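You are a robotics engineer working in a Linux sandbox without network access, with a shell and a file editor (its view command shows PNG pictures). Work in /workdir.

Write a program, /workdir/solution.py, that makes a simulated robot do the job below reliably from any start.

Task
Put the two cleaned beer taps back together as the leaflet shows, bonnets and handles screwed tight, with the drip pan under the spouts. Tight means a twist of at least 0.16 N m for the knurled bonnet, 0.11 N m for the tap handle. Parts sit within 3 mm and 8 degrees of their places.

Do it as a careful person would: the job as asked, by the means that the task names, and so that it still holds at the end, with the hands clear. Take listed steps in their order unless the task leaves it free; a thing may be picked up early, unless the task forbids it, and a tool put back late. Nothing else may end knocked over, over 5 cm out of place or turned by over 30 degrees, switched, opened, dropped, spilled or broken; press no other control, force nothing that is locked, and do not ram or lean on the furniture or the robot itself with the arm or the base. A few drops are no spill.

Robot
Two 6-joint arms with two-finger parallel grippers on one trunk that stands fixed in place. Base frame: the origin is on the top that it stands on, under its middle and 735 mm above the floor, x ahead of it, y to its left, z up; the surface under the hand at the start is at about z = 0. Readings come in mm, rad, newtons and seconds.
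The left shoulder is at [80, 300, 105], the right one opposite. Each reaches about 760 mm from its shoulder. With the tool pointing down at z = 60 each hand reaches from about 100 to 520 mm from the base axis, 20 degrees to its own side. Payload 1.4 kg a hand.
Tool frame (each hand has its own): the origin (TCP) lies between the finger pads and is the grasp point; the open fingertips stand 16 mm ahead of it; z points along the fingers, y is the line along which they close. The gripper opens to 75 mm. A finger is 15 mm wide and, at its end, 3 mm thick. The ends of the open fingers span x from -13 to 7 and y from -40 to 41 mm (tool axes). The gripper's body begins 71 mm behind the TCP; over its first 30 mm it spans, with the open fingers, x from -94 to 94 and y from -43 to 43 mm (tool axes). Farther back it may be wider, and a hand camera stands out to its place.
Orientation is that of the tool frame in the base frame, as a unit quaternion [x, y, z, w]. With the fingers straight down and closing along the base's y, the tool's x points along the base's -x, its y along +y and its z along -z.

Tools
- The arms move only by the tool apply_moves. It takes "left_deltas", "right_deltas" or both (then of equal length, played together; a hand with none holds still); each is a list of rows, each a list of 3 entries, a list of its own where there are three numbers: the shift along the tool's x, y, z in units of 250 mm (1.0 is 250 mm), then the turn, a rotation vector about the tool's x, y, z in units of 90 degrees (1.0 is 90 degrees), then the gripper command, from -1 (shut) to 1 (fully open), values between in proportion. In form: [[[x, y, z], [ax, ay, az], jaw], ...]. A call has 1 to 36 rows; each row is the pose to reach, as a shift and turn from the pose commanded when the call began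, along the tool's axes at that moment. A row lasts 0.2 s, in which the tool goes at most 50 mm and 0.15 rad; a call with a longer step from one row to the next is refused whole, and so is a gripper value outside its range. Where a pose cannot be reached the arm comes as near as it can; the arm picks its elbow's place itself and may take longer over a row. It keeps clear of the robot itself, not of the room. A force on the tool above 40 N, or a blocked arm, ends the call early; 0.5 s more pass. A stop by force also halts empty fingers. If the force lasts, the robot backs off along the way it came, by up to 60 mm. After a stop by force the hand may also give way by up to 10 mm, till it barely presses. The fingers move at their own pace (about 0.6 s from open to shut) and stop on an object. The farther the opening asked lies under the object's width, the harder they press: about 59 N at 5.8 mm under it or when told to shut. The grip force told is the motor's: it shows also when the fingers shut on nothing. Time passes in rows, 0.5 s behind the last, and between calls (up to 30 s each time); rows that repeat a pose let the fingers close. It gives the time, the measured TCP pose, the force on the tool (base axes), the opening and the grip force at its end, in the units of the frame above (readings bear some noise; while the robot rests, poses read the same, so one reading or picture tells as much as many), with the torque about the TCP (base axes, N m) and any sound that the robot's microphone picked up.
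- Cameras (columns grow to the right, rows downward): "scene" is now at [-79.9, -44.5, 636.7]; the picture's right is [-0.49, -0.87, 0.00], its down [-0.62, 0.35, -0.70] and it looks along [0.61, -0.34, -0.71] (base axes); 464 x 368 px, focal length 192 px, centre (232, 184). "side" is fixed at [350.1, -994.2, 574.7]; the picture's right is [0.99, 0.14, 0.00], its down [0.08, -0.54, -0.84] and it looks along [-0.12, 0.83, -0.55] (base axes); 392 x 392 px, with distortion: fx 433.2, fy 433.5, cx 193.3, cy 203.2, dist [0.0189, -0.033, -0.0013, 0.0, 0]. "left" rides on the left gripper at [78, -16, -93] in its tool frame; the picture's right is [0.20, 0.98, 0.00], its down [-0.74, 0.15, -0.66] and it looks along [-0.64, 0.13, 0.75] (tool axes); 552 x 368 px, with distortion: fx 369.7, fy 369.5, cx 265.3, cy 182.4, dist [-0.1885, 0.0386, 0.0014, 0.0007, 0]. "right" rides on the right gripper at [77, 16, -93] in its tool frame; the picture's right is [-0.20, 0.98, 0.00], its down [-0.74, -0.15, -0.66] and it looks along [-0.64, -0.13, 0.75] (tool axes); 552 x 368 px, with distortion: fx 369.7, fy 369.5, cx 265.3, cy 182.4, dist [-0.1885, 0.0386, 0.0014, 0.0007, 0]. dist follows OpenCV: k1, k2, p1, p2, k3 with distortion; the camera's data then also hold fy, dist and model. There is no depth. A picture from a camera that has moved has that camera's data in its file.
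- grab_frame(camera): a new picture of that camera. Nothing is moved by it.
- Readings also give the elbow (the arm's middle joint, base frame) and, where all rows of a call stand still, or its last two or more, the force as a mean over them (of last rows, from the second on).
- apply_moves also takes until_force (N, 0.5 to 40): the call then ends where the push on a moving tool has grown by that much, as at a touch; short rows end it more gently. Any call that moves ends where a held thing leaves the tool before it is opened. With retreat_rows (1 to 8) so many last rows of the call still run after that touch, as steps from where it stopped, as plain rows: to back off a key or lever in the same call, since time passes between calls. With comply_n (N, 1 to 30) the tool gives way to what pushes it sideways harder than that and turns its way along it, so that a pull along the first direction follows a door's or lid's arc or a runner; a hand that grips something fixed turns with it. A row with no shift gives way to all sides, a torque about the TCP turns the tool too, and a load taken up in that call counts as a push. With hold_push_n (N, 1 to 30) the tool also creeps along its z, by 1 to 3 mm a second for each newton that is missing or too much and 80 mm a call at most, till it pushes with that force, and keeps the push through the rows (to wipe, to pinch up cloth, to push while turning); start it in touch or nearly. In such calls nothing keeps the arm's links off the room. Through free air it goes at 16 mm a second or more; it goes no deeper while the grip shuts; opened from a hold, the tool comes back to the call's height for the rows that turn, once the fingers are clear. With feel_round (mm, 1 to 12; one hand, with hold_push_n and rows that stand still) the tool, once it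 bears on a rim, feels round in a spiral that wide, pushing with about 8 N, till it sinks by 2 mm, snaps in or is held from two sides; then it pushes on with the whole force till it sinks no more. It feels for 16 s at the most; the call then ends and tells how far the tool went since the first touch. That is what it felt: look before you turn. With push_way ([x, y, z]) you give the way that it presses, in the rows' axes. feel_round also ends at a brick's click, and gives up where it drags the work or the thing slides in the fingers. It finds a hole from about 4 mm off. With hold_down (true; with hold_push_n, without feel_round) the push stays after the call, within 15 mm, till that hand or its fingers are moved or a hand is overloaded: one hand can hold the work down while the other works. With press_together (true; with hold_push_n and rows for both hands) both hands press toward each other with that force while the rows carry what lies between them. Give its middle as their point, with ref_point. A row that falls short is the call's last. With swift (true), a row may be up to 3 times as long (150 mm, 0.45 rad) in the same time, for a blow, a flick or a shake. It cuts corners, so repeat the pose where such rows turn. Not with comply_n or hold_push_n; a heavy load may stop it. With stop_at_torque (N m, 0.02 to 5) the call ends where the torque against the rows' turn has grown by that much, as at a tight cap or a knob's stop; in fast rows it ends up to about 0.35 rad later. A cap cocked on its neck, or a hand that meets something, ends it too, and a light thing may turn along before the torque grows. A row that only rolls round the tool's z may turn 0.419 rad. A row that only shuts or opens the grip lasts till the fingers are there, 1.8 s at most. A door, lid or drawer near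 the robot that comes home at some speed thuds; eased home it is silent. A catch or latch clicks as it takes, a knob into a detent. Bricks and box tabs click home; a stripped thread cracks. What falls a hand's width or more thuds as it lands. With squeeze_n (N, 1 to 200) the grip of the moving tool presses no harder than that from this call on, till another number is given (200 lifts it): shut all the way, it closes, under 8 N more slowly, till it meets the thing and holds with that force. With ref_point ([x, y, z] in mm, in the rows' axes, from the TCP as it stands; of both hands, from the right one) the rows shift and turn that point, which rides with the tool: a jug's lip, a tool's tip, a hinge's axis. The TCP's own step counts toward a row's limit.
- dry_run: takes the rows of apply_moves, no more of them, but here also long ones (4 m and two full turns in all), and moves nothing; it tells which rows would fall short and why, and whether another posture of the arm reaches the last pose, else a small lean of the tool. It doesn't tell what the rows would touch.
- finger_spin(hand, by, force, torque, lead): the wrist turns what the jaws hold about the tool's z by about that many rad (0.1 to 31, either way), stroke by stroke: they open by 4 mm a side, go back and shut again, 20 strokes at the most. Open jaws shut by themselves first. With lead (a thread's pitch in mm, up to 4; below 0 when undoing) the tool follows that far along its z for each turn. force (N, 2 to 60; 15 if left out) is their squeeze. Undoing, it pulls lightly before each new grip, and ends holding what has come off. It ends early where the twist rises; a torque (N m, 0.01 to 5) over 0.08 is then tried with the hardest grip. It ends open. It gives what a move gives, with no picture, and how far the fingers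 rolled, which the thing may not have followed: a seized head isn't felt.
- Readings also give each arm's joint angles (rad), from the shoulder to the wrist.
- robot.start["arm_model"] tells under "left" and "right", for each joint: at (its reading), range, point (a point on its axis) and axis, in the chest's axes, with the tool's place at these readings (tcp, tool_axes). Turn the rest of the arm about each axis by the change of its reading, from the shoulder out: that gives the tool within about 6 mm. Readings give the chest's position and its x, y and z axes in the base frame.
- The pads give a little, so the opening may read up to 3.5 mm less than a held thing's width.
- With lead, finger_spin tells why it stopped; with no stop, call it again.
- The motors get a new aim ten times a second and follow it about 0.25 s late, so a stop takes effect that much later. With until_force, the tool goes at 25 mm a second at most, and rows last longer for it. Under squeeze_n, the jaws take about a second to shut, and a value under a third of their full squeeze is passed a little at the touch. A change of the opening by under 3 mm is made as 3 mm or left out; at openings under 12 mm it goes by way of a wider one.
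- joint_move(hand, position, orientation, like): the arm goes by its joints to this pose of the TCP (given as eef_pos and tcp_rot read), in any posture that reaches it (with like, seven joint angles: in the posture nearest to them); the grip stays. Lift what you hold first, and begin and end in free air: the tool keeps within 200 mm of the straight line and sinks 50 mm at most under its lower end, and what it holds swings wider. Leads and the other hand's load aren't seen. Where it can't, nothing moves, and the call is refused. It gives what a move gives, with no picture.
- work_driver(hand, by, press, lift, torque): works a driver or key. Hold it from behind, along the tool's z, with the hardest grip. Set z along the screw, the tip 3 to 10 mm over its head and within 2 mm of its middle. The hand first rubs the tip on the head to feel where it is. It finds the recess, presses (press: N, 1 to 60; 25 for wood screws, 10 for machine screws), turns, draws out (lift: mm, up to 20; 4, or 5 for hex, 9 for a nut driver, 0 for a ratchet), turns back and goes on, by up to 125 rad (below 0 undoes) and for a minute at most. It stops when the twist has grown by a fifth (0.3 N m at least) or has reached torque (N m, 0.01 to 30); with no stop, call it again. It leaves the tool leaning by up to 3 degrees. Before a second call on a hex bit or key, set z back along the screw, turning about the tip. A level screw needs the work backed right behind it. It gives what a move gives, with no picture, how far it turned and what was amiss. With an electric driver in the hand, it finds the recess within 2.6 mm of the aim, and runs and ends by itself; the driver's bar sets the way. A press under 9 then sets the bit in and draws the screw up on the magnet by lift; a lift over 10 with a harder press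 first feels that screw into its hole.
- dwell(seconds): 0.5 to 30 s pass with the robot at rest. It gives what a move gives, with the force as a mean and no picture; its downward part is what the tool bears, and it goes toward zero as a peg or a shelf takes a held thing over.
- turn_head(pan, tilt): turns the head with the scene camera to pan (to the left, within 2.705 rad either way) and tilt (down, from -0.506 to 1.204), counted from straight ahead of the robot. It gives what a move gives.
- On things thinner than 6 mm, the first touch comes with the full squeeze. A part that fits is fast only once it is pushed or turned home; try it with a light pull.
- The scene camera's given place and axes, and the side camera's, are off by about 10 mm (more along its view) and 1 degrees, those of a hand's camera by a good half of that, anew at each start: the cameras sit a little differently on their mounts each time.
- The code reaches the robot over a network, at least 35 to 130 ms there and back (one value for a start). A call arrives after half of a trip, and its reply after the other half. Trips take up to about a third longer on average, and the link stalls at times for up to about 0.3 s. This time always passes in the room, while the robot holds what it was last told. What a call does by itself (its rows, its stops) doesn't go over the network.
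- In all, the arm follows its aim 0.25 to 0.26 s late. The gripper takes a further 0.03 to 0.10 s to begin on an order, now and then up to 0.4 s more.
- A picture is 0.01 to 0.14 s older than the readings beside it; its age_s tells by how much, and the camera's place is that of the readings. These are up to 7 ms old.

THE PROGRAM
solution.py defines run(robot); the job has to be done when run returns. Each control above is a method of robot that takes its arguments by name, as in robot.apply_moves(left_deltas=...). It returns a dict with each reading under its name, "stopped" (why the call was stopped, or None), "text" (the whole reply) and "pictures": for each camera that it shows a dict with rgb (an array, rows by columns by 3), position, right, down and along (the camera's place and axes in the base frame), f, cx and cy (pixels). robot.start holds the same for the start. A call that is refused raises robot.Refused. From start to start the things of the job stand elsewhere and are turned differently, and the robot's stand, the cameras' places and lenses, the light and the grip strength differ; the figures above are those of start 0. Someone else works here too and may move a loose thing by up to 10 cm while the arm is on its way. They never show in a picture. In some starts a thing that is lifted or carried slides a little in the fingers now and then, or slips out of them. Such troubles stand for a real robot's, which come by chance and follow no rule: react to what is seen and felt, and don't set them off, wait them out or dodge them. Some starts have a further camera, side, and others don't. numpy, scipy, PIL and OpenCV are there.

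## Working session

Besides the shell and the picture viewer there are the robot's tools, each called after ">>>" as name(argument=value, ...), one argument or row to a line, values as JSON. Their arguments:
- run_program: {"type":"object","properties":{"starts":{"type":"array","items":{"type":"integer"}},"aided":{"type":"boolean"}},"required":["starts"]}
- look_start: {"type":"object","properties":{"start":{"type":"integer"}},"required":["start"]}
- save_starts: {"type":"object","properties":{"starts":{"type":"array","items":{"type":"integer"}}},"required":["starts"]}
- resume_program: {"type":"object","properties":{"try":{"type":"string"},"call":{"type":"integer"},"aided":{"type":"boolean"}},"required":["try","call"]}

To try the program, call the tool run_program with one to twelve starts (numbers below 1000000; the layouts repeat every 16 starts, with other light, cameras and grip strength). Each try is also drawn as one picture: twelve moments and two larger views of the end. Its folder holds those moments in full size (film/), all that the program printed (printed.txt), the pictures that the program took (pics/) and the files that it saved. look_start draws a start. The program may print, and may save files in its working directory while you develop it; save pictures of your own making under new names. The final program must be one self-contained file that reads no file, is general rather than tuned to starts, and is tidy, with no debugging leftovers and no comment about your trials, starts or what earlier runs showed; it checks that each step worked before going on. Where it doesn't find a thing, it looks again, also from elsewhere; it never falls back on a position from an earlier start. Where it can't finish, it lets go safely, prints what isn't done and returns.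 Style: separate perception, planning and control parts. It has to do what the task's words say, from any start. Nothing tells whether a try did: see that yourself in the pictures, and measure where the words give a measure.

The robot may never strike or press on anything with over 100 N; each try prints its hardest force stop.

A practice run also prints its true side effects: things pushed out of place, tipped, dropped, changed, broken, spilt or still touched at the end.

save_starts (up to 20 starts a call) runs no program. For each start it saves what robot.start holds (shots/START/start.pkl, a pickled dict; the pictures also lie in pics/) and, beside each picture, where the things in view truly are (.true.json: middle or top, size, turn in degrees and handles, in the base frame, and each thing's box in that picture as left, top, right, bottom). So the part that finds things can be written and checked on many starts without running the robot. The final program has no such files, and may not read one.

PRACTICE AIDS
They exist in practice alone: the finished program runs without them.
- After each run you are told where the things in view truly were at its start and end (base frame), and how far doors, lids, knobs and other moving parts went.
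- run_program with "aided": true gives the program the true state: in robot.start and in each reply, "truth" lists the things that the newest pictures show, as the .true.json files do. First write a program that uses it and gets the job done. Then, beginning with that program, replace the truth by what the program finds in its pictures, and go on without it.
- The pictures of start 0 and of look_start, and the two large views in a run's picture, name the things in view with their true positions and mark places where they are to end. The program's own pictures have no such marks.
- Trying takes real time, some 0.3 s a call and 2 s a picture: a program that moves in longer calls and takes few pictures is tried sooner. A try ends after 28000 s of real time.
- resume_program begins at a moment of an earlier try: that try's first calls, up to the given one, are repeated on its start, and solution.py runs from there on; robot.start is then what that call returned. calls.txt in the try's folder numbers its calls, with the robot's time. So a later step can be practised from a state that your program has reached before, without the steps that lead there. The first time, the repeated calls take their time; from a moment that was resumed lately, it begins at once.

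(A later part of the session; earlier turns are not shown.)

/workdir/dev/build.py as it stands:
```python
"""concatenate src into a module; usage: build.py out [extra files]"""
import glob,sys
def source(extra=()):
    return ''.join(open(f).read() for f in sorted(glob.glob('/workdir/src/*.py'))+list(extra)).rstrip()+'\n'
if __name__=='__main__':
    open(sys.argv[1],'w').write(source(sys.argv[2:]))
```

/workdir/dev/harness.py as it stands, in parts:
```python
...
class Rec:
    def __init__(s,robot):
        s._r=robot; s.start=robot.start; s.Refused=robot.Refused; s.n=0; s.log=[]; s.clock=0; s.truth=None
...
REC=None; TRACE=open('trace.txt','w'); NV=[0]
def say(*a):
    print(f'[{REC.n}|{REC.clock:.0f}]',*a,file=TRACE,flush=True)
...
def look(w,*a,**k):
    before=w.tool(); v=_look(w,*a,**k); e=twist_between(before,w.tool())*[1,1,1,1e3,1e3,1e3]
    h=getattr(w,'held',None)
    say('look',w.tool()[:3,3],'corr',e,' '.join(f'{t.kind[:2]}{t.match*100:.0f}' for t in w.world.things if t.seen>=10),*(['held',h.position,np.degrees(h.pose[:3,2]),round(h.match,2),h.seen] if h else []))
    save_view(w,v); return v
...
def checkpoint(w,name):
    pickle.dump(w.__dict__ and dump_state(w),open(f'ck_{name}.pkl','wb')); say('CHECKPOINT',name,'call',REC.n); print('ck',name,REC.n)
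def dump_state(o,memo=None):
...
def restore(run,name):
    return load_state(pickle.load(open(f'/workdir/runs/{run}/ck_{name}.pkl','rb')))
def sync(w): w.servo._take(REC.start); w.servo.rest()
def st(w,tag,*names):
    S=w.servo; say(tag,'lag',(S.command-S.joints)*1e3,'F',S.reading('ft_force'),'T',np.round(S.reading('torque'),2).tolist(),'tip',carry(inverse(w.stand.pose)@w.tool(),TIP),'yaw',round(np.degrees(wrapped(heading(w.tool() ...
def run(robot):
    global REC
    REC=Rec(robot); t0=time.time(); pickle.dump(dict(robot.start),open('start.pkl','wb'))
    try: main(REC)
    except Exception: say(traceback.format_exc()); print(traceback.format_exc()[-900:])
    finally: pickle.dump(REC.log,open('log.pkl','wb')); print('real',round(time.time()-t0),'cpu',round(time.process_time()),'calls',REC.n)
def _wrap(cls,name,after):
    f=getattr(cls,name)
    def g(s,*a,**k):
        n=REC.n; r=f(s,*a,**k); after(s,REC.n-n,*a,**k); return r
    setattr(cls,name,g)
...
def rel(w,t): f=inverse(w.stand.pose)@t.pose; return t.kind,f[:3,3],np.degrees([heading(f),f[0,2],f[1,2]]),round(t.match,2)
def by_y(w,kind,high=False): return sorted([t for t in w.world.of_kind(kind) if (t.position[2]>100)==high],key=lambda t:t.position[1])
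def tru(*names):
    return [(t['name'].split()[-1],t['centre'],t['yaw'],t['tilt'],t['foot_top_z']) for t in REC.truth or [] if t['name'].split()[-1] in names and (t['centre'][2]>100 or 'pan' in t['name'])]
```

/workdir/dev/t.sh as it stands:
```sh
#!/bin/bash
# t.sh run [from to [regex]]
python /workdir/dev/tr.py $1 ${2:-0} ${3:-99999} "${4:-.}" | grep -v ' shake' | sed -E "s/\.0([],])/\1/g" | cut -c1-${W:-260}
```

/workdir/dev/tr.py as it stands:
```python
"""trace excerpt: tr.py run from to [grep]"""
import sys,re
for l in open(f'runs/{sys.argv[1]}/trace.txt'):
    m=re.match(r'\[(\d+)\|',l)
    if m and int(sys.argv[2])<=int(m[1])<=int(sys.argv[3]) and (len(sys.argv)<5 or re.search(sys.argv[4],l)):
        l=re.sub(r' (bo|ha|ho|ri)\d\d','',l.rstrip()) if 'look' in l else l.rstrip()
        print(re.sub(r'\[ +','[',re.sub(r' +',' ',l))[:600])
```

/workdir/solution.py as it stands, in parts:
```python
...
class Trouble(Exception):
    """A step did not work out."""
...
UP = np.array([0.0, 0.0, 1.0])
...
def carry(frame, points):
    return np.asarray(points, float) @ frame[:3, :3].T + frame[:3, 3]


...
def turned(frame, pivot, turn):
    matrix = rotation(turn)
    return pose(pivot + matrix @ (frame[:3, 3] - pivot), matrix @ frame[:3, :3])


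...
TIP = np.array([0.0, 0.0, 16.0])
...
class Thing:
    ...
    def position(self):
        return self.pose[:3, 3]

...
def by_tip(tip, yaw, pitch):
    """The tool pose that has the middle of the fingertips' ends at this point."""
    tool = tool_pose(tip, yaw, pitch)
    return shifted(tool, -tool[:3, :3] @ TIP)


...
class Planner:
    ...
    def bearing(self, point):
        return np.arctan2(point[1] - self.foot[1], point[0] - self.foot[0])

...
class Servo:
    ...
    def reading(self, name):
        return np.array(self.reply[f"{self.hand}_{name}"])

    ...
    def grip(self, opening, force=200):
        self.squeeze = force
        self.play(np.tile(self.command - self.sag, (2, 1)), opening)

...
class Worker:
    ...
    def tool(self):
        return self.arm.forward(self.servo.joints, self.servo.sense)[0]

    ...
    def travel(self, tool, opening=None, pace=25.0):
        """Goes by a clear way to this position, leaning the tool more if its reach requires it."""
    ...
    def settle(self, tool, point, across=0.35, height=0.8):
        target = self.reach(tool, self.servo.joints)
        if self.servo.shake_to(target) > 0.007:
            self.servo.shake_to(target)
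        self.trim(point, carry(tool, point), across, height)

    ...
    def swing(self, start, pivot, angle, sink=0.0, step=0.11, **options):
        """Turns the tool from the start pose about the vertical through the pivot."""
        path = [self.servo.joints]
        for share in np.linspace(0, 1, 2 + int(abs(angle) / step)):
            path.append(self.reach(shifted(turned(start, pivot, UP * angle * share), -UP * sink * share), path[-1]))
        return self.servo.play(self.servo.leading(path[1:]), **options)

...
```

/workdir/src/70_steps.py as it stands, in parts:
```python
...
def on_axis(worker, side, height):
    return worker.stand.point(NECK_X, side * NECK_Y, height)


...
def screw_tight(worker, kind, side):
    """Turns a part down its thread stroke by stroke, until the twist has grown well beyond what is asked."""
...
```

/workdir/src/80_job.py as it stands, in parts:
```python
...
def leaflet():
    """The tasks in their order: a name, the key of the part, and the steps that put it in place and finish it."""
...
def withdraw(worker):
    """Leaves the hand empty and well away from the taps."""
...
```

```bash
cd /workdir && df -h . | tail -1; du -sh runs; du -sh runs/014_start2 runs/014_start2/pics runs/015_start2/pics; ls runs/015_start2/pics | head -4; ls runs/015_start2/pics | wc -l
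python - <<'E'
p='dev/harness.py'; s=open(p).read()
s=s.replace("def run(robot):\n    global REC","real_run=run\ndef main(robot): real_run(robot)\ndef run(robot):\n    global REC")
s=s.replace("; print('ck',name,REC.n)","")
s=s.replace("if t.seen>=10),*","if t.seen>=10 and (t.kind not in('holder',) and (t.match<.6 or t.kind=='stand' or np.linalg.norm((t.position-w.tool()[:3,3])[:2])<60))),*")
s+='''
def _tinit(s,m): Exception.__init__(s,m); say('TROUBLE',m,' <- '+' '.join(f.name for f in traceback.extract_stack()[-6:-1]))
Trouble.__init__=_tinit
_carry_out=carry_out
def carry_out(w,key,put,finish):
    name=key if isinstance(key,str) else f'{key[0]}{key[1]}'
    checkpoint(w,name)
    def fin(w): checkpoint(w,name+'f'); finish(w)
    _carry_out(w,key,put,finish and fin); k=key if isinstance(key,str) else key[0]
    say('DONE',name,*rel(w,w.fitted[key]),tru(k))
def go_on(w,first,last=None):
    names=[t[1] if isinstance(t[1],str) else f'{t[1][0]}{t[1][1]}' for t in leaflet()]
    try:
        for t in leaflet()[names.index(first):None if last is None else names.index(last)+1]: carry_out(w,*t[1:])
    except Trouble as e: print('stopped',e)
    if last is None: withdraw(w)
    else: checkpoint(w,'end')
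_wrap(Worker,'swing',lambda w,n,start,pivot,angle,*a,**k: say('swing',round(angle,2),'T',round(w.servo.reading('torque')[2],2),'off',pivot-carry(w.tool(),TIP)))
_wrap(Worker,'survey',lambda w,n: say('SURVEY',[(t.kind,t.position.round().astype(int).tolist(),t.sightings) for t in w.world.things]))
_wrap(Worker,'let_go',lambda w,n,*a,**k: say('let go',tru(w.taken_from.kind)))
_inspect=inspect
def inspect(w,part,*a,**k):
    r=_inspect(w,part,*a,**k); say('inspect',r,*rel(w,part),part.seen,tru(part.kind)); return r
_shove=shove
def shove(w,axes,start,end):
    say('shove',start,end,*rel(w,w.fitted['pan']),tru('pan')); _shove(w,axes,start,end)
'''
open(p,'w').write(s)
E
cat > dev/e8.py <<'E'
def main(robot):
    w=restore('020_start2','htight'); S=w.servo; sync(w); w.taken_from=None
    h=by_y(w,'handle',True)[0]; w.fitted={('handle',-1):h}; S.grip(46)
    screw_tight(w,'handle',-1); say(*rel(w,h),tru('handle'))
    c=on_axis(w,-1,h.position[2]+40); b=w.plan.bearing(c); start=by_tip(c,b+0.6,np.radians(28))
    w.travel(start,46,10); w.settle(start,TIP,1,1); a=0
    for force,steps in ((200,16),):
        S.grip(0,force)
        for i in range(steps):
            w.swing(turned(start,c,-UP*a),c,-0.05); a+=0.05; st(w,f'f{force} a{a:.2f}','handle')
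    S.grip(42); w.look(); st(w,'open','handle','lever','bonnet')
E
python dev/build.py solution.py dev/harness.py dev/e8.py
```

```text
/dev/vda        252G  2.1G   80G   3% /
554M	runs
38M	runs/014_start2
20M	runs/015_start2/pics
168_right.json
168_right.png
170_right.json
170_right.png
150
```

>>> resume_program(
  try="021_start2",
  call=525,
  aided=true,
)

```text
start 2: the program ran to its end; ended at 1147 s after 58 calls; force stops 0; side effects: none; picture: runs/022_start2/film.png
truly, at the start (base frame, mm): tap lever middle [355.0, -100.0, 42.0], turned -90.0 degrees; bearing ring middle [280.0, -35.0, 20.0], turned -90.0 degrees; tap seal middle [280.0, -420.0, 19.0], turned -90.0 degrees; tap lever middle [355.0, -420.0, 42.0], turned 0.0 degrees; bearing ring middle [280.0, -485.0, 20.0], turned -90.0 degrees; drip pan middle [350.0, -570.0, 18.0], turned 0.0 degrees; knurled bonnet middle [360.0, -20.0, 19.0], turned -90.0 degrees; tap handle middle [440.0, -60.0, 53.0], turned -90.0 degrees; knurled bonnet middle [360.0, -500.0, 19.0], turned -90.0 degrees; tap handle middle [440.0, -460.0, 53.0], turned -90.0 degrees; wash basket middle [355.0, 302.0, 50.0], turned 0.0 degrees; tap board middle [350.0, -260.0, 13.0], turned -90.0 degrees; tap stand middle [380.0, -260.0, 77.0], turned -90.0 degrees; tap leaflet middle [656.0, 5.0, 133.0], turned -90.0 degrees; small wooden bin middle [425.0, -790.0, 38.0], turned -90.0 degrees
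truly, at the end (base frame, mm): tap lever middle [372.0, -212.0, 152.0], turned -90.0 degrees; bearing ring middle [372.0, -212.0, 146.0], turned -118.0 degrees; tap lever middle [372.0, -308.0, 151.0], turned -91.0 degrees; bearing ring middle [372.0, -308.0, 145.0], turned -53.0 degrees; drip pan middle [331.0, -261.0, 32.0], turned 90.0 degrees; knurled bonnet middle [360.0, -20.0, 19.0], turned -90.0 degrees; tap handle middle [440.0, -60.0, 53.0], turned -90.0 degrees; knurled bonnet middle [372.0, -308.0, 142.0], turned 174.0 degrees; tap handle middle [372.0, -308.0, 213.0], turned -68.0 degrees; wash basket middle [355.0, 302.0, 50.0], turned 0.0 degrees; tap stand middle [380.0, -260.0, 77.0], turned -90.0 degrees; tap board middle [350.0, -260.0, 13.0], turned -90.0 degrees; tap leaflet middle [656.0, 5.0, 133.0], turned -90.0 degrees
Traceback (most recent call last):
  File "solution.py", line 2086, in run
    try: main(REC)
         ~~~~^^^^^
  File "solution.py", line 2135, in main
    w.travel(start,46,10); w.settle(start,TIP,1,1); a=0
    ~~~~~~~~^^^^^^^^^^^^^
  File "solution.py", line 1469, in travel
    self.servo.follow(self.plan.route(self.servo.joints, goal, Room(self.world.things, widest, self.held)), pace, opening)
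                      ~~~~~~~~~~~~~~~^^^^^^^^^^^^^^^^^^^^^^^^^^^^^^^^^^^^^^^^^^^^^^^^^^^^^^^^^^^^^^^^^^^^^
  File "solution.py", line 1211, in route
    raise Trouble("there is no clear way")
<run_path>.Trouble: there is no clear way

real 172 cpu 5 calls 58
```

```bash
cd /workdir && W=230 dev/t.sh 022_start2 | sed -E "s/lag \[[^]]*\] //" | grep -v -e '^$' | awk '!(/swing -0.05/ && s) {print} /f200/ {s=1}'
```

```text
[2|1048] grip (46,) 46.4 0.2
[4|1052] look [361.9 -313.9 216. ] corr [-0.4 -0.6 0.1 0.2 0.6 -2.4] st81 le75
[5|1054] grip (0, 24) 24.3 21.4
[6|1056] swing -0.47 T 0.11 off [0.6 0.3 0.2]
[7|1058] swing -0.43 T 0.1 off [1.1 -0.1 0.7]
[8|1059] grip (46,) 46.4 0.1
[9|1063] swing 1.8 T -0.07 off [0.3 0.2 2.1]
[10|1063] look [365.8 -319.5 214.4] corr [0.3 0.3 -0. -0.1 -0.7 0.9] st71 le76
[11|1065] grip (0, 24) 24.3 19.6
[12|1067] swing -0.47 T 0.09 off [-1.5 -0.5 1.1]
[13|1068] swing -0.47 T 0.06 off [-1.1 0.3 1.3]
[14|1070] swing -0.47 T 0.1 off [-0.7 0.5 0.8]
[15|1072] swing -0.39 T 0.1 off [-0. 0.8 1.3]
[16|1073] grip (46,) 46.0 0.1
[17|1077] swing 1.8 T -0.1 off [-1.6 0.6 2.3]
[18|1077] look [367.5 -320.3 214.3] corr [0.3 -0.1 0.3 -0.2 -1.7 -0.5] st73 le78
[20|1082] grip (0, 24) 25.1 21.8
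[21|1083] swing -0.47 T 0.12 off [-0.9 -0.7 0.9]
[22|1085] swing -0.47 T 0.1 off [-1. -0.2 1. ]
[23|1087] swing -0.47 T 0.14 off [-0.9 -0.1 0.8]
[24|1088] swing -0.39 T 0.11 off [-0.4 -0.3 1.1]
[25|1090] grip (46,) 46.0 0.1
[26|1094] swing 1.8 T -0.07 off [-1.8 0.5 0.4]
[27|1094] look [367.3 -319.9 215.4] corr [-0.1 0.1 -0.2 0.2 0.7 0.3] st75 le73
[28|1096] grip (0, 24) 25.5 21.8
[29|1098] swing -0.47 T 0.12 off [-0.8 -0.7 0.8]
[30|1099] swing -0.47 T 0.12 off [-0.8 -0.1 0.8]
[31|1101] swing -0.47 T 0.11 off [-0.2 -0.7 0.8]
[32|1102] swing -0.39 T 0.09 off [-0.1 -0.4 1.2]
[33|1104] grip (46,) 46.4 0.1
[34|1108] swing 1.8 T -0.09 off [-1.6 0.7 1.4]
[35|1108] look [367.5 -320.2 214.6] corr [0.2 0. 0.3 -0.1 -1.4 0. ] st74 le76
[36|1110] grip (0, 24) 25.1 22.6
[37|1111] swing -0.47 T 0.12 off [-1. -0.6 -0.3]
[38|1113] swing -0.47 T 0.14 off [-0.8 -0.4 -0.2]
[39|1115] swing -0.47 T 0.07 off [-0.9 -0.5 -0.2]
[40|1116] swing -0.39 T 0.12 off [-0.5 -0.5 -0. ]
[41|1118] grip (46,) 46.0 0.0
[42|1122] swing 1.8 T -0.1 off [-1.5 1.6 0.7]
[43|1122] look [367.1 -321.1 214.5] corr [-0. -0. -0.1 0.1 0.3 -0.9] st74 le68
[44|1124] grip (0, 24) 23.6 21.7
[45|1126] swing -0.47 T 0.12 off [-0.6 -0.5 -0.4]
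[46|1127] swing -0.47 T 0.13 off [-0.6 -0.3 -0.3]
[47|1129] swing -0.47 T 0.1 off [-0.6 -0.2 -0.4]
[48|1131] swing -0.39 T 0.11 off [-0.6 -0.7 -0.2]
[49|1132] grip (46,) 46.4 0.0
[50|1136] swing 1.8 T -0.1 off [-1.4 0.6 -0.2]
[51|1136] look [367. -320.1 215. ] corr [-0.1 0.2 -0.2 -0.2 0.9 1.7] st74 le77
[52|1138] grip (0, 24) 23.9 21.7
[53|1140] swing -0.47 T 0.1 off [-1.2 -0.6 -0. ]
[54|1142] swing -0.47 T 0.11 off [-0.9 -0.3 0.2]
[55|1143] swing -0.47 T 0.31 off [-0.7 -0.3 0.3]
[56|1145] grip (46,) 46.0 0.1
[57|1145] look [364.4 -310.9 214.2] corr [-0.6 -1. -0.3 -1.2 2.6 -2.1] st85 le51
[58|1147] slide err [-1. 0. 0.4 -0. -1.1 -1.7] F [-6.6 -0.8 -7.3]
[58|1147] handle [-8.5 -48.2 160.2] [0.7 -0.6 0.2] 0.75 [('handle', [372, -308, 213], -68, 0, [169, 256])]
[58|1147] TROUBLE there is no clear way <- <module> run main travel route
[58|1147] Traceback (most recent call last):
```

```bash
cd /workdir && ls && wc -l src/*.py dev/*.py
```

```text
dev
pics
runs
shots
solution.py
src
start0
tmp
   107 src/00_head.py
   172 src/10_shapes.py
   118 src/20_arm.py
   166 src/30_picture.py
    84 src/32_fingers.py
   248 src/34_world.py
   192 src/36_search.py
   179 src/40_plan.py
   118 src/50_servo.py
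   300 src/60_work.py
   281 src/70_steps.py
    56 src/80_job.py
     9 dev/S.py
    23 dev/an1.py
    15 dev/an2.py
    15 dev/an3.py
     6 dev/build.py
    16 dev/e1.py
    10 dev/e2.py
    11 dev/e3.py
     8 dev/e4.py
    27 dev/e5.py
    12 dev/e6.py
    19 dev/e7.py
    11 dev/e8.py
    38 dev/exp1.py
    23 dev/f1.py
    32 dev/f2.py
    11 dev/f3.py
    17 dev/fake.py
    11 dev/g1.py
    38 dev/g2.py
    10 dev/g3.py
    21 dev/g4.py
    36 dev/g5.py
   108 dev/harness.py
    24 dev/kin.py
    23 dev/lib0.py
    14 dev/mont.py
    11 dev/rec.py
    37 dev/replay.py
    18 dev/shape.py
    21 dev/sv.py
     7 dev/t1.py
     7 dev/t2.py
    20 dev/t3.py
     9 dev/t4.py
     7 dev/tr.py
   161 dev/v0.py
    17 dev/view.py
  2924 total
```

```bash
cd /workdir && cat src/00_head.py src/10_shapes.py src/20_arm.py
```

```text
"""Reassembles two beer taps with one arm, guided by its hand camera.

Lengths are in mm and angles in rad unless a name says otherwise. Poses are 4x4 matrices.
The work frame is the base frame levelled and raised so that the top of the board is z = 0.

Parts of this file: geometry, shapes, arm model, perception, planning, control, the job.
"""
from collections import namedtuple
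from functools import partial

import cv2
import numpy as np
from scipy.spatial import ConvexHull
from scipy.spatial.transform import Rotation


class Trouble(Exception):
    """A step did not work out."""


# ======================================================================================
# Geometry
# ======================================================================================

UP = np.array([0.0, 0.0, 1.0])


def rotation(vector):
    return cv2.Rodrigues(np.array(vector, float))[0]


def rotation_vector(matrix):
    axis = np.array([matrix[2, 1] - matrix[1, 2], matrix[0, 2] - matrix[2, 0], matrix[1, 0] - matrix[0, 1]])
    sine = np.linalg.norm(axis) / 2
    if sine < 1e-9:
        return axis / 2
    return axis / (2 * sine) * np.arctan2(sine, (np.trace(matrix) - 1) / 2)


def pose(position=(0, 0, 0), axes=np.eye(3)):
    frame = np.eye(4)
    frame[:3, :3] = axes
    frame[:3, 3] = position
    return frame


def upright(position, yaw=0.0):
    return pose(position, rotation(UP * yaw))


def inverse(frame):
    return pose(-frame[:3, :3].T @ frame[:3, 3], frame[:3, :3].T)


def carry(frame, points):
    return np.asarray(points, float) @ frame[:3, :3].T + frame[:3, 3]


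def nudged(frame, twist):
    """The frame shifted by twist[:3] and turned about its own origin by twist[3:], in the parent's axes."""
    return pose(frame[:3, 3] + twist[:3], rotation(twist[3:]) @ frame[:3, :3])


def shifted(frame, shift):
    return pose(frame[:3, 3] + shift, frame[:3, :3])


def turned(frame, pivot, turn):
    matrix = rotation(turn)
    return pose(pivot + matrix @ (frame[:3, 3] - pivot), matrix @ frame[:3, :3])


def twist_between(start, end):
    return np.r_[end[:3, 3] - start[:3, 3], rotation_vector(end[:3, :3] @ start[:3, :3].T)]


def heading(frame):
    return np.arctan2(frame[1, 0], frame[0, 0])


def lean(frame):
    return np.arccos(np.clip(frame[2, 2], -1, 1))


def wrapped(angle, period=2 * np.pi):
    return (angle + period / 2) % period - period / 2


def cross(a, b):
    return np.stack([a[..., 1] * b[..., 2] - a[..., 2] * b[..., 1],
                     a[..., 2] * b[..., 0] - a[..., 0] * b[..., 2],
                     a[..., 0] * b[..., 1] - a[..., 1] * b[..., 0]], -1)


def unit(vectors):
    return vectors / np.maximum(np.linalg.norm(vectors, axis=-1, keepdims=True), 1e-12)


def grid(xs, ys, z=0.0):
    return np.stack(np.meshgrid(xs, ys, [z], indexing="ij"), -1).reshape(-1, 3).astype(float)


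def circle(radius, z, count=12):
    angles = np.arange(count) * 2 * np.pi / count
    return np.c_[radius * np.cos(angles), radius * np.sin(angles), np.full(count, z)]


# ======================================================================================
# Shapes of the things, each in its own frame with z up
# ======================================================================================

class Lathe:
    """A turned solid. The profile lists (radius, height) upward on the outside, then inward and down a bore.

    rims and flanks name the profile's corners and stretches whose edges show well in pictures.
    """

    AXES = {"z": np.eye(3), "x": np.eye(3)[[2, 0, 1]], "y": np.eye(3)[[1, 2, 0]]}

    def __init__(self, profile, rims=(), flanks=(), origin=(0, 0, 0), axis="z"):
        self.profile, self.rims, self.flanks = np.array(profile, float), rims, flanks
        self.frame = pose(origin, self.AXES[axis])
        self.centre = carry(self.frame, UP * (self.profile[:, 1].min() + self.profile[:, 1].max()) / 2)
        self.radius = np.hypot(self.profile[:, 0].max(), np.ptp(self.profile[:, 1]) / 2)

    def edges(self, eye, step):
        """Points and tangents of the edges that may show from the eye."""
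        eye = carry(inverse(self.frame), eye)
        points, tangents = [np.zeros((0, 3))], [np.zeros((0, 3))]
        for radius, height in self.profile[list(self.rims)]:
            angles = np.linspace(0, 2 * np.pi, max(8, int(2 * np.pi * radius / step)), endpoint=False)
            points.append(np.c_[radius * np.cos(angles), radius * np.sin(angles), np.full(len(angles), height)])
            tangents.append(np.c_[-np.sin(angles), np.cos(angles), 0 * angles])
        for i in self.flanks:
            (r0, h0), (r1, h1) = self.profile[i:i + 2]
            cosine = (r0 + (r1 - r0) / (h1 - h0) * (eye[2] - h0)) / max(np.hypot(*eye[:2]), 1e-6)
            if abs(cosine) < 1:
                count = max(1, int((h1 - h0) / step))
                for angle in np.arctan2(eye[1], eye[0]) + np.array([1, -1]) * np.arccos(cosine):
                    low, high = (np.array([r * np.cos(angle), r * np.sin(angle), h]) for r, h in ((r0, h0), (r1, h1)))
                    points.append(low + np.outer((np.arange(count) + 0.5) / count, high - low))
                    tangents.append(np.tile(high - low, (count, 1)))
        return carry(self.frame, np.vstack(points)), np.vstack(tangents) @ self.frame[:3, :3].T

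    def hides(self, points, eye):
        points, eye = carry(inverse(self.frame), points), carry(inverse(self.frame), eye)
        (x, y, z), (dx, dy, dz) = points.T, unit(eye - points).T
        hit = np.zeros(len(points), bool)
        with np.errstate(all="ignore"):
            for (r0, h0), (r1, h1) in zip(self.profile, self.profile[1:]):
                if h0 == h1:
                    way = (h0 - z) / dz
                    radius = np.hypot(x + way * dx, y + way * dy)
                    hit |= (way > 0.4) & (radius > min(r0, r1)) & (radius < max(r0, r1))
                    continue
                slope = (r1 - r0) / (h1 - h0)
                radius, growth = r0 - 0.03 * np.sign(h1 - h0) + slope * (z - h0), slope * dz
                a, b = dx * dx + dy * dy - growth ** 2, x * dx + y * dy - radius * growth
                root = np.sqrt(b * b - a * (x * x + y * y - radius ** 2))
                for way in ((root - b) / a, (-root - b) / a):
                    hit |= (way > 0.4) & (z + way * dz > min(h0, h1)) & (z + way * dz < max(h0, h1))
        return hit

    def corners(self):
        """Points whose hull encloses the solid."""
        angles = np.arange(16) * np.pi / 8
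        return carry(self.frame, [(r * np.cos(a), r * np.sin(a), h) for r, h in self.profile for a in angles])

    def skin(self):
        """Points all over the solid's surface."""
        stretches = [np.linspace(a, b, 2 + int(np.linalg.norm(b - a) / 10)) for a, b in zip(self.profile, self.profile[1:])]
        return carry(self.frame, np.vstack([circle(r, h, 3 + int(0.7 * r)) for r, h in np.unique(np.vstack(stretches), axis=0)]))


class Faceted:
    """A convex solid with flat faces; lines name the pairs of its corners between which an edge shows."""

    def __init__(self, corners, lines):
        self.points, self.lines = np.array(corners, float), lines
        self.faces = np.unique(ConvexHull(self.points).equations.round(6), axis=0)
        self.centre = self.points.mean(0)
        self.radius = np.linalg.norm(self.points - self.centre, axis=1).max()

    def edges(self, eye, step):
        points, tangents = [np.zeros((0, 3))], [np.zeros((0, 3))]
        for start, end in self.points[np.array(self.lines, int).reshape(-1, 2)]:
            count = int(np.linalg.norm(end - start) / (step * (2.5 if self.radius > 15 else 0.6)))
            points.append(start + np.outer((np.arange(count) + 0.5) / max(count, 1), end - start))
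            tangents.append(np.tile(end - start, (count, 1)))
        return np.vstack(points), np.vstack(tangents)

    def hides(self, points, eye):
        heights = points @ self.faces[:, :3].T + self.faces[:, 3] + 0.05
        rates = (eye - points) @ self.faces[:, :3].T + 1e-9
        enter, leave = np.where(rates < 0, -heights / rates, 0).max(1), np.where(rates > 0, -heights / rates, 1).min(1)
        return leave > enter

    def corners(self):
        return self.points

    def skin(self):
        """Points all over the top of the solid's bounding box."""
        low, high = self.points.min(0), self.points.max(0)
        return grid(*(np.linspace(a, b, 2 + int((b - a) / 12)) for a, b in zip(low[:2], high[:2])), high[2])


def block(low, high, bottom_shows=True):
    corners = low + np.indices((2, 2, 2)).reshape(3, -1).T * np.subtract(high, low)
    top = [(1, 3), (3, 7), (7, 5), (5, 1)]
    return Faceted(corners, top + [(a - 1, b - 1) for a, b in top if bottom_shows])


def plate(profile, thickness):
    """A flat solid whose (x, z) profile is open at the top."""
    corners = [(x, side * thickness / 2, z) for x, z in profile for side in (1, -1)]
    return Faceted(corners, [(i, i + 2) for i in range(len(corners) - 2)] + [(i, i + 1) for i in range(2, len(corners) - 2, 2)])


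BOARD_SIZE = (300.0, 720.0, 9.0)
PAN_SIZE = (150.0, 50.0, 18.0)
PLATE_TOP = 13.0
RAIL_FRONT, RAIL_BACK, RAIL_SIDE, RAIL_WIDTH, RAIL_TOP = -78.0, -22.2, 77.5, 3.9, 20.1
NECK_X, NECK_Y, NECK_TOP, SOCKET_FLOOR = -8.5, 47.9, 135.8, 121.8
SPOUT_X, SPOUT_END = -43.2, 60.5
PEG_TOP = 8.0
LEVER_TOP, LEVER_FOOT, BALL_IN_HOLDER, BALL_IN_TAP = 44.2, -18.0, 19.8, 131.7
RING_IN_TAP, BONNET_CEILING, BONNET_ON_THREAD, HANDLE_ON_THREAD = 134.2, 16.0, 128.3, 165.3


def stand_solids():
    solids = [
        block((-85, -105, 3), (85, 105, PLATE_TOP)),
        block((RAIL_BACK, -RAIL_SIDE - RAIL_WIDTH, PLATE_TOP), (RAIL_BACK + RAIL_WIDTH, RAIL_SIDE + RAIL_WIDTH, RAIL_TOP)),
        Lathe([(0, -75), (20, -75), (20, 75), (0, 75)], flanks=[1], origin=(55.4, 0, 96.4), axis="y"),
        Lathe([(19.9, PLATE_TOP), (19.9, 96.4)], rims=[0], flanks=[0], origin=(55.4, 0, 0)),
    ]
    for side in (1, -1):
        near, far = sorted([side * RAIL_SIDE, side * (RAIL_SIDE + RAIL_WIDTH)])
        solids += [
            block((RAIL_FRONT, near, PLATE_TOP), (RAIL_BACK, far, RAIL_TOP)),
            Lathe([(12.85, 110), (12.85, NECK_TOP), (10.6, NECK_TOP), (9.5, NECK_TOP - 1.5), (9.5, SOCKET_FLOOR), (0, SOCKET_FLOOR)],
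                  rims=[1, 2, 3], flanks=[0], origin=(NECK_X, side * NECK_Y, 0)),
            Lathe([(7.05, SPOUT_END), (7.05, 82)], rims=[0], flanks=[0], origin=(SPOUT_X, side * NECK_Y, 0)),
            Lathe([(0, -43), (8, -43), (8, -28), (13, -18), (13, 27), (17, 27), (17, 55)], origin=(0, side * NECK_Y, 100), axis="x"),
        ]
    return solids


BALL = [(8.3 * np.cos(angle), 8.3 * np.sin(angle)) for angle in np.radians([-60, -45, -30, -15, 0, 15, 33.5])]
LEVER = Lathe(BALL + [(4, 4.6), (4, 32.6), (4, LEVER_TOP - 1.15), (2.85, LEVER_TOP), (0, LEVER_TOP)], rims=[6, 8, 10], flanks=[0, 1, 2, 3, 4, 5, 7, 8])
TONGUE = plate([(-5.6, -6), (-5.6, LEVER_FOOT + 2.8), (-3.8, LEVER_FOOT), (3.8, LEVER_FOOT), (5.6, LEVER_FOOT + 2.8), (5.6, -6)], 4.7)

SOLIDS = {
    "stand": stand_solids(),
    "pan": [block((-PAN_SIZE[0] / 2, -PAN_SIZE[1] / 2, 0), (PAN_SIZE[0] / 2, PAN_SIZE[1] / 2, PAN_SIZE[2]), False)]
    + [block((x - 2.9, -19, 17), (x + 2.9, 19, PAN_SIZE[2]), False) for x in 12.9 * np.arange(-5, 6)],
    "seal": [Lathe([(8.8, 0), (8.8, 4), (6.1, 4), (6.1, 0)], rims=[0, 1, 2], flanks=[0])],
    "holder": [Lathe([(13.3, 0), (13.3, 16), (6.5, 16), (6.5, 0)], rims=[0, 1], flanks=[0])],
    "lever": [LEVER],
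    "tongue": [TONGUE],
    "keyed lever": [LEVER, TONGUE],
    "ring": [Lathe([(8.85, 0), (8.85, 6), (4.6, 6), (4.6, 0)], rims=[0, 1, 2], flanks=[0])],
    "bonnet": [Lathe([(17.5, 0), (17.5, 20), (5.3, 20), (5.3, 16), (0, 16)], rims=[0, 1, 2], flanks=[0])],
    "handle": [Lathe([(9.07, 0), (9.07, 14.5), (9.37, 14.5), (14.07, 76), (11, 85), (0, 87)], rims=[0, 2], flanks=[0, 2])],
}

# One finger in the tool frame, y counted outward from its pad: corners, the edges that show, and two convex pieces.
FINGER_CORNERS = np.array([(7, 0, 16), (7, 2.9, 16), (-6, 0, 15.2), (7.1, 0, 0), (7.1, 7.6, -11.3), (7.2, 3.2, -52),
                           (7.2, 23.4, -49.2), (-47.9, 2.1, -32.3), (12, 3, -75), (12, 32, -64), (-70, 2, -57)], float)
FINGER_EDGES = [(0, 1), (0, 2), (0, 3), (1, 4), (3, 5), (4, 6), (2, 7)]
FINGER_PIECES = [[0, 1, 2, 3, 4], [2, 3, 4, 5, 6, 7], [5, 6, 7, 8, 9, 10]]
FINGER_BASE = block((-94, 0, -75), (12, 30, -58))
PALM = block((-94, -43, -101), (35, 43, -71))
WRIST = block((-80, -35, -190), (-10, 35, -101))
HAND_CAMERA = block((60, -38, -122), (104, 38, -78))
TIP = np.array([0.0, 0.0, 16.0])
FULL_OPENING = 75.0


# ======================================================================================
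# Arm model
# ======================================================================================

JOINTS = [0, 1, 3, 4, 5, 6]
ELBOW_LIMIT = 2.85


class Chain:
    """The nominal kinematics of one arm, in the base frame."""

    def __init__(self, start, hand):
        model = start["arm_model"][hand]
        self.rest = np.array(model["at"])[JOINTS]
        self.low, self.high = np.array(model["range"])[JOINTS].T
        self.high[2] = min(self.high[2], ELBOW_LIMIT)
        chest = np.array(start["chest position"])
        self.pivots = np.array(model["point"])[JOINTS] + chest
        self.axes = unit(np.array(model["axis"])[JOINTS])
        self.tool = pose(np.array(model["tcp"]) + chest, Rotation.from_matrix(np.array(model["tool_axes"]).T).as_matrix())

    def forward(self, joints):
        """The tool's pose, and a point on each joint's axis with that axis."""
        turn, shift = np.eye(3), np.zeros(3)
        pivots, axes = np.empty((6, 3)), np.empty((6, 3))
        for i in range(6):
            pivots[i], axes[i] = turn @ self.pivots[i] + shift, turn @ self.axes[i]
            turn = turn @ rotation(self.axes[i] * (joints[i] - self.rest[i]))
            shift = pivots[i] - turn @ self.pivots[i]
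        return pose(shift, turn) @ self.tool, pivots, axes

    def solve(self, goal, guess, forward=None):
        """The joint angles that put the tool at the goal, or None. Joint limits are not checked."""
        joints = np.array(guess, float)
        for _ in range(40):
            tool, pivots, axes = (forward or self.forward)(joints)
            error = twist_between(tool, goal)
            if np.abs(error[:3]).max() < 0.01 and np.abs(error[3:]).max() < 5e-5:
                return joints
            step = np.linalg.lstsq(joint_twists(pivots, axes, tool[:3, 3]), error, rcond=1e-6)[0]
            joints += step * min(1.0, 0.4 / np.abs(step).max())
        return None

    def margin(self, joints):
        return min((joints - self.low).min(), (self.high - joints).min())


def joint_twists(pivots, axes, point):
    """How a frame at this point shifts and turns per rad of each joint."""
    return np.vstack([cross(axes, point - pivots).T, axes.T])


class ArmModel:
    """Where the tool and its camera truly are in the work frame, given the joint readings.

    The errors of the nominal chain are a vector of parameters that perception estimates.
    """

    SPREADS = {
        "offset": [0.004, 0.03, 0.03, 0.03, 0.03, 0.04],
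        "gain": [0.008] * 6,
        "sag": [0.002, 0.004, 0.002],
        "play": [0.0015] + [0.001] * 5,
        "stretch": [1.5, 1.5],
        "base": [8.0, 0.012, 0.015],
        "mount": [1.5, 1.5, 1.5, 0.006, 0.006, 0.006],
        "drift": [0.0012] * 6,
    }
    USUAL_POSTURE = np.array([0.0, 0.2, 1.7, 1.2, 1.57, 0.0])

    def __init__(self, chain, mount):
        self.chain, self.mount = chain, mount
        self.spread = np.concatenate(list(self.SPREADS.values()))
        ends = np.cumsum([len(spread) for spread in self.SPREADS.values()])
        self.slot = {name: slice(end - len(spread), end) for (name, spread), end in zip(self.SPREADS.items(), ends)}
        self.errors = np.zeros(ends[-1])
        self.errors[self.slot["base"]][0] = -BOARD_SIZE[2] - 2
        self.errors[self.slot["play"]] = [-0.002] + [-0.0005] * 5

    def _loads(self, joints):
        """The gravity torque on the shoulder, the elbow and the wrist, roughly in N m."""
        tool, pivots, axes = self.chain.forward(joints)
        spots = np.array([(pivots[1] + pivots[2]) / 2, (pivots[2] + pivots[3]) / 2, pivots[3], pivots[4], carry(tool, [0, 0, -110])])
        weights = np.array([1.0, 1.0, 0.45, 0.4, 0.8]) * 9.81e-3
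        return np.array([weights[first:] @ (cross(spots[first:] - pivots[joint], -UP) @ axes[joint])
                         for joint, first in ((1, 0), (2, 1), (3, 3))])

    def forward(self, joints, sense=0.0):
        """Like Chain.forward. The sense is the way that each joint last moved, from -1 to 1."""
        error = {name: self.errors[slot] for name, slot in self.slot.items()}
        true = joints + error["offset"] + error["drift"] + error["play"] * sense + error["gain"] * (joints - self.USUAL_POSTURE)
        true[1:4] += error["sag"] * self._loads(joints)
        tool, pivots, axes = self.chain.forward(true)
        tool = shifted(tool, error["stretch"] @ unit(np.diff(pivots[1:4], axis=0)))
        tool = tool @ nudged(self.mount, error["mount"]) @ inverse(self.mount)
        foot = self.chain.pivots[0]
        base = shifted(turned(np.eye(4), foot, [error["base"][1], error["base"][2], 0]), UP * error["base"][0])
        return base @ tool, carry(base, pivots), axes @ base[:3, :3].T

    def camera(self, joints, sense):
        """The camera's pose, and its twist per unit of each error."""
        tool, pivots, axes = self.forward(joints, sense)
        camera = tool @ self.mount
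        twists = joint_twists(pivots, axes, camera[:3, 3])
        base = joint_twists(self.chain.pivots[[0, 0]], np.eye(3)[:2], camera[:3, 3])
        columns = {
            "offset": twists,
            "gain": twists * (joints - self.USUAL_POSTURE),
            "sag": twists[:, 1:4] * self._loads(joints),
            "play": twists * sense,
            "stretch": np.vstack([unit(np.diff(pivots[1:4], axis=0)).T, np.zeros((3, 2))]),
            "base": np.c_[np.r_[UP, 0, 0, 0], base],
            "mount": np.kron(np.eye(2), tool[:3, :3]),
            "drift": twists,
        }
        return camera, np.hstack([columns[name] for name in self.SPREADS])
```

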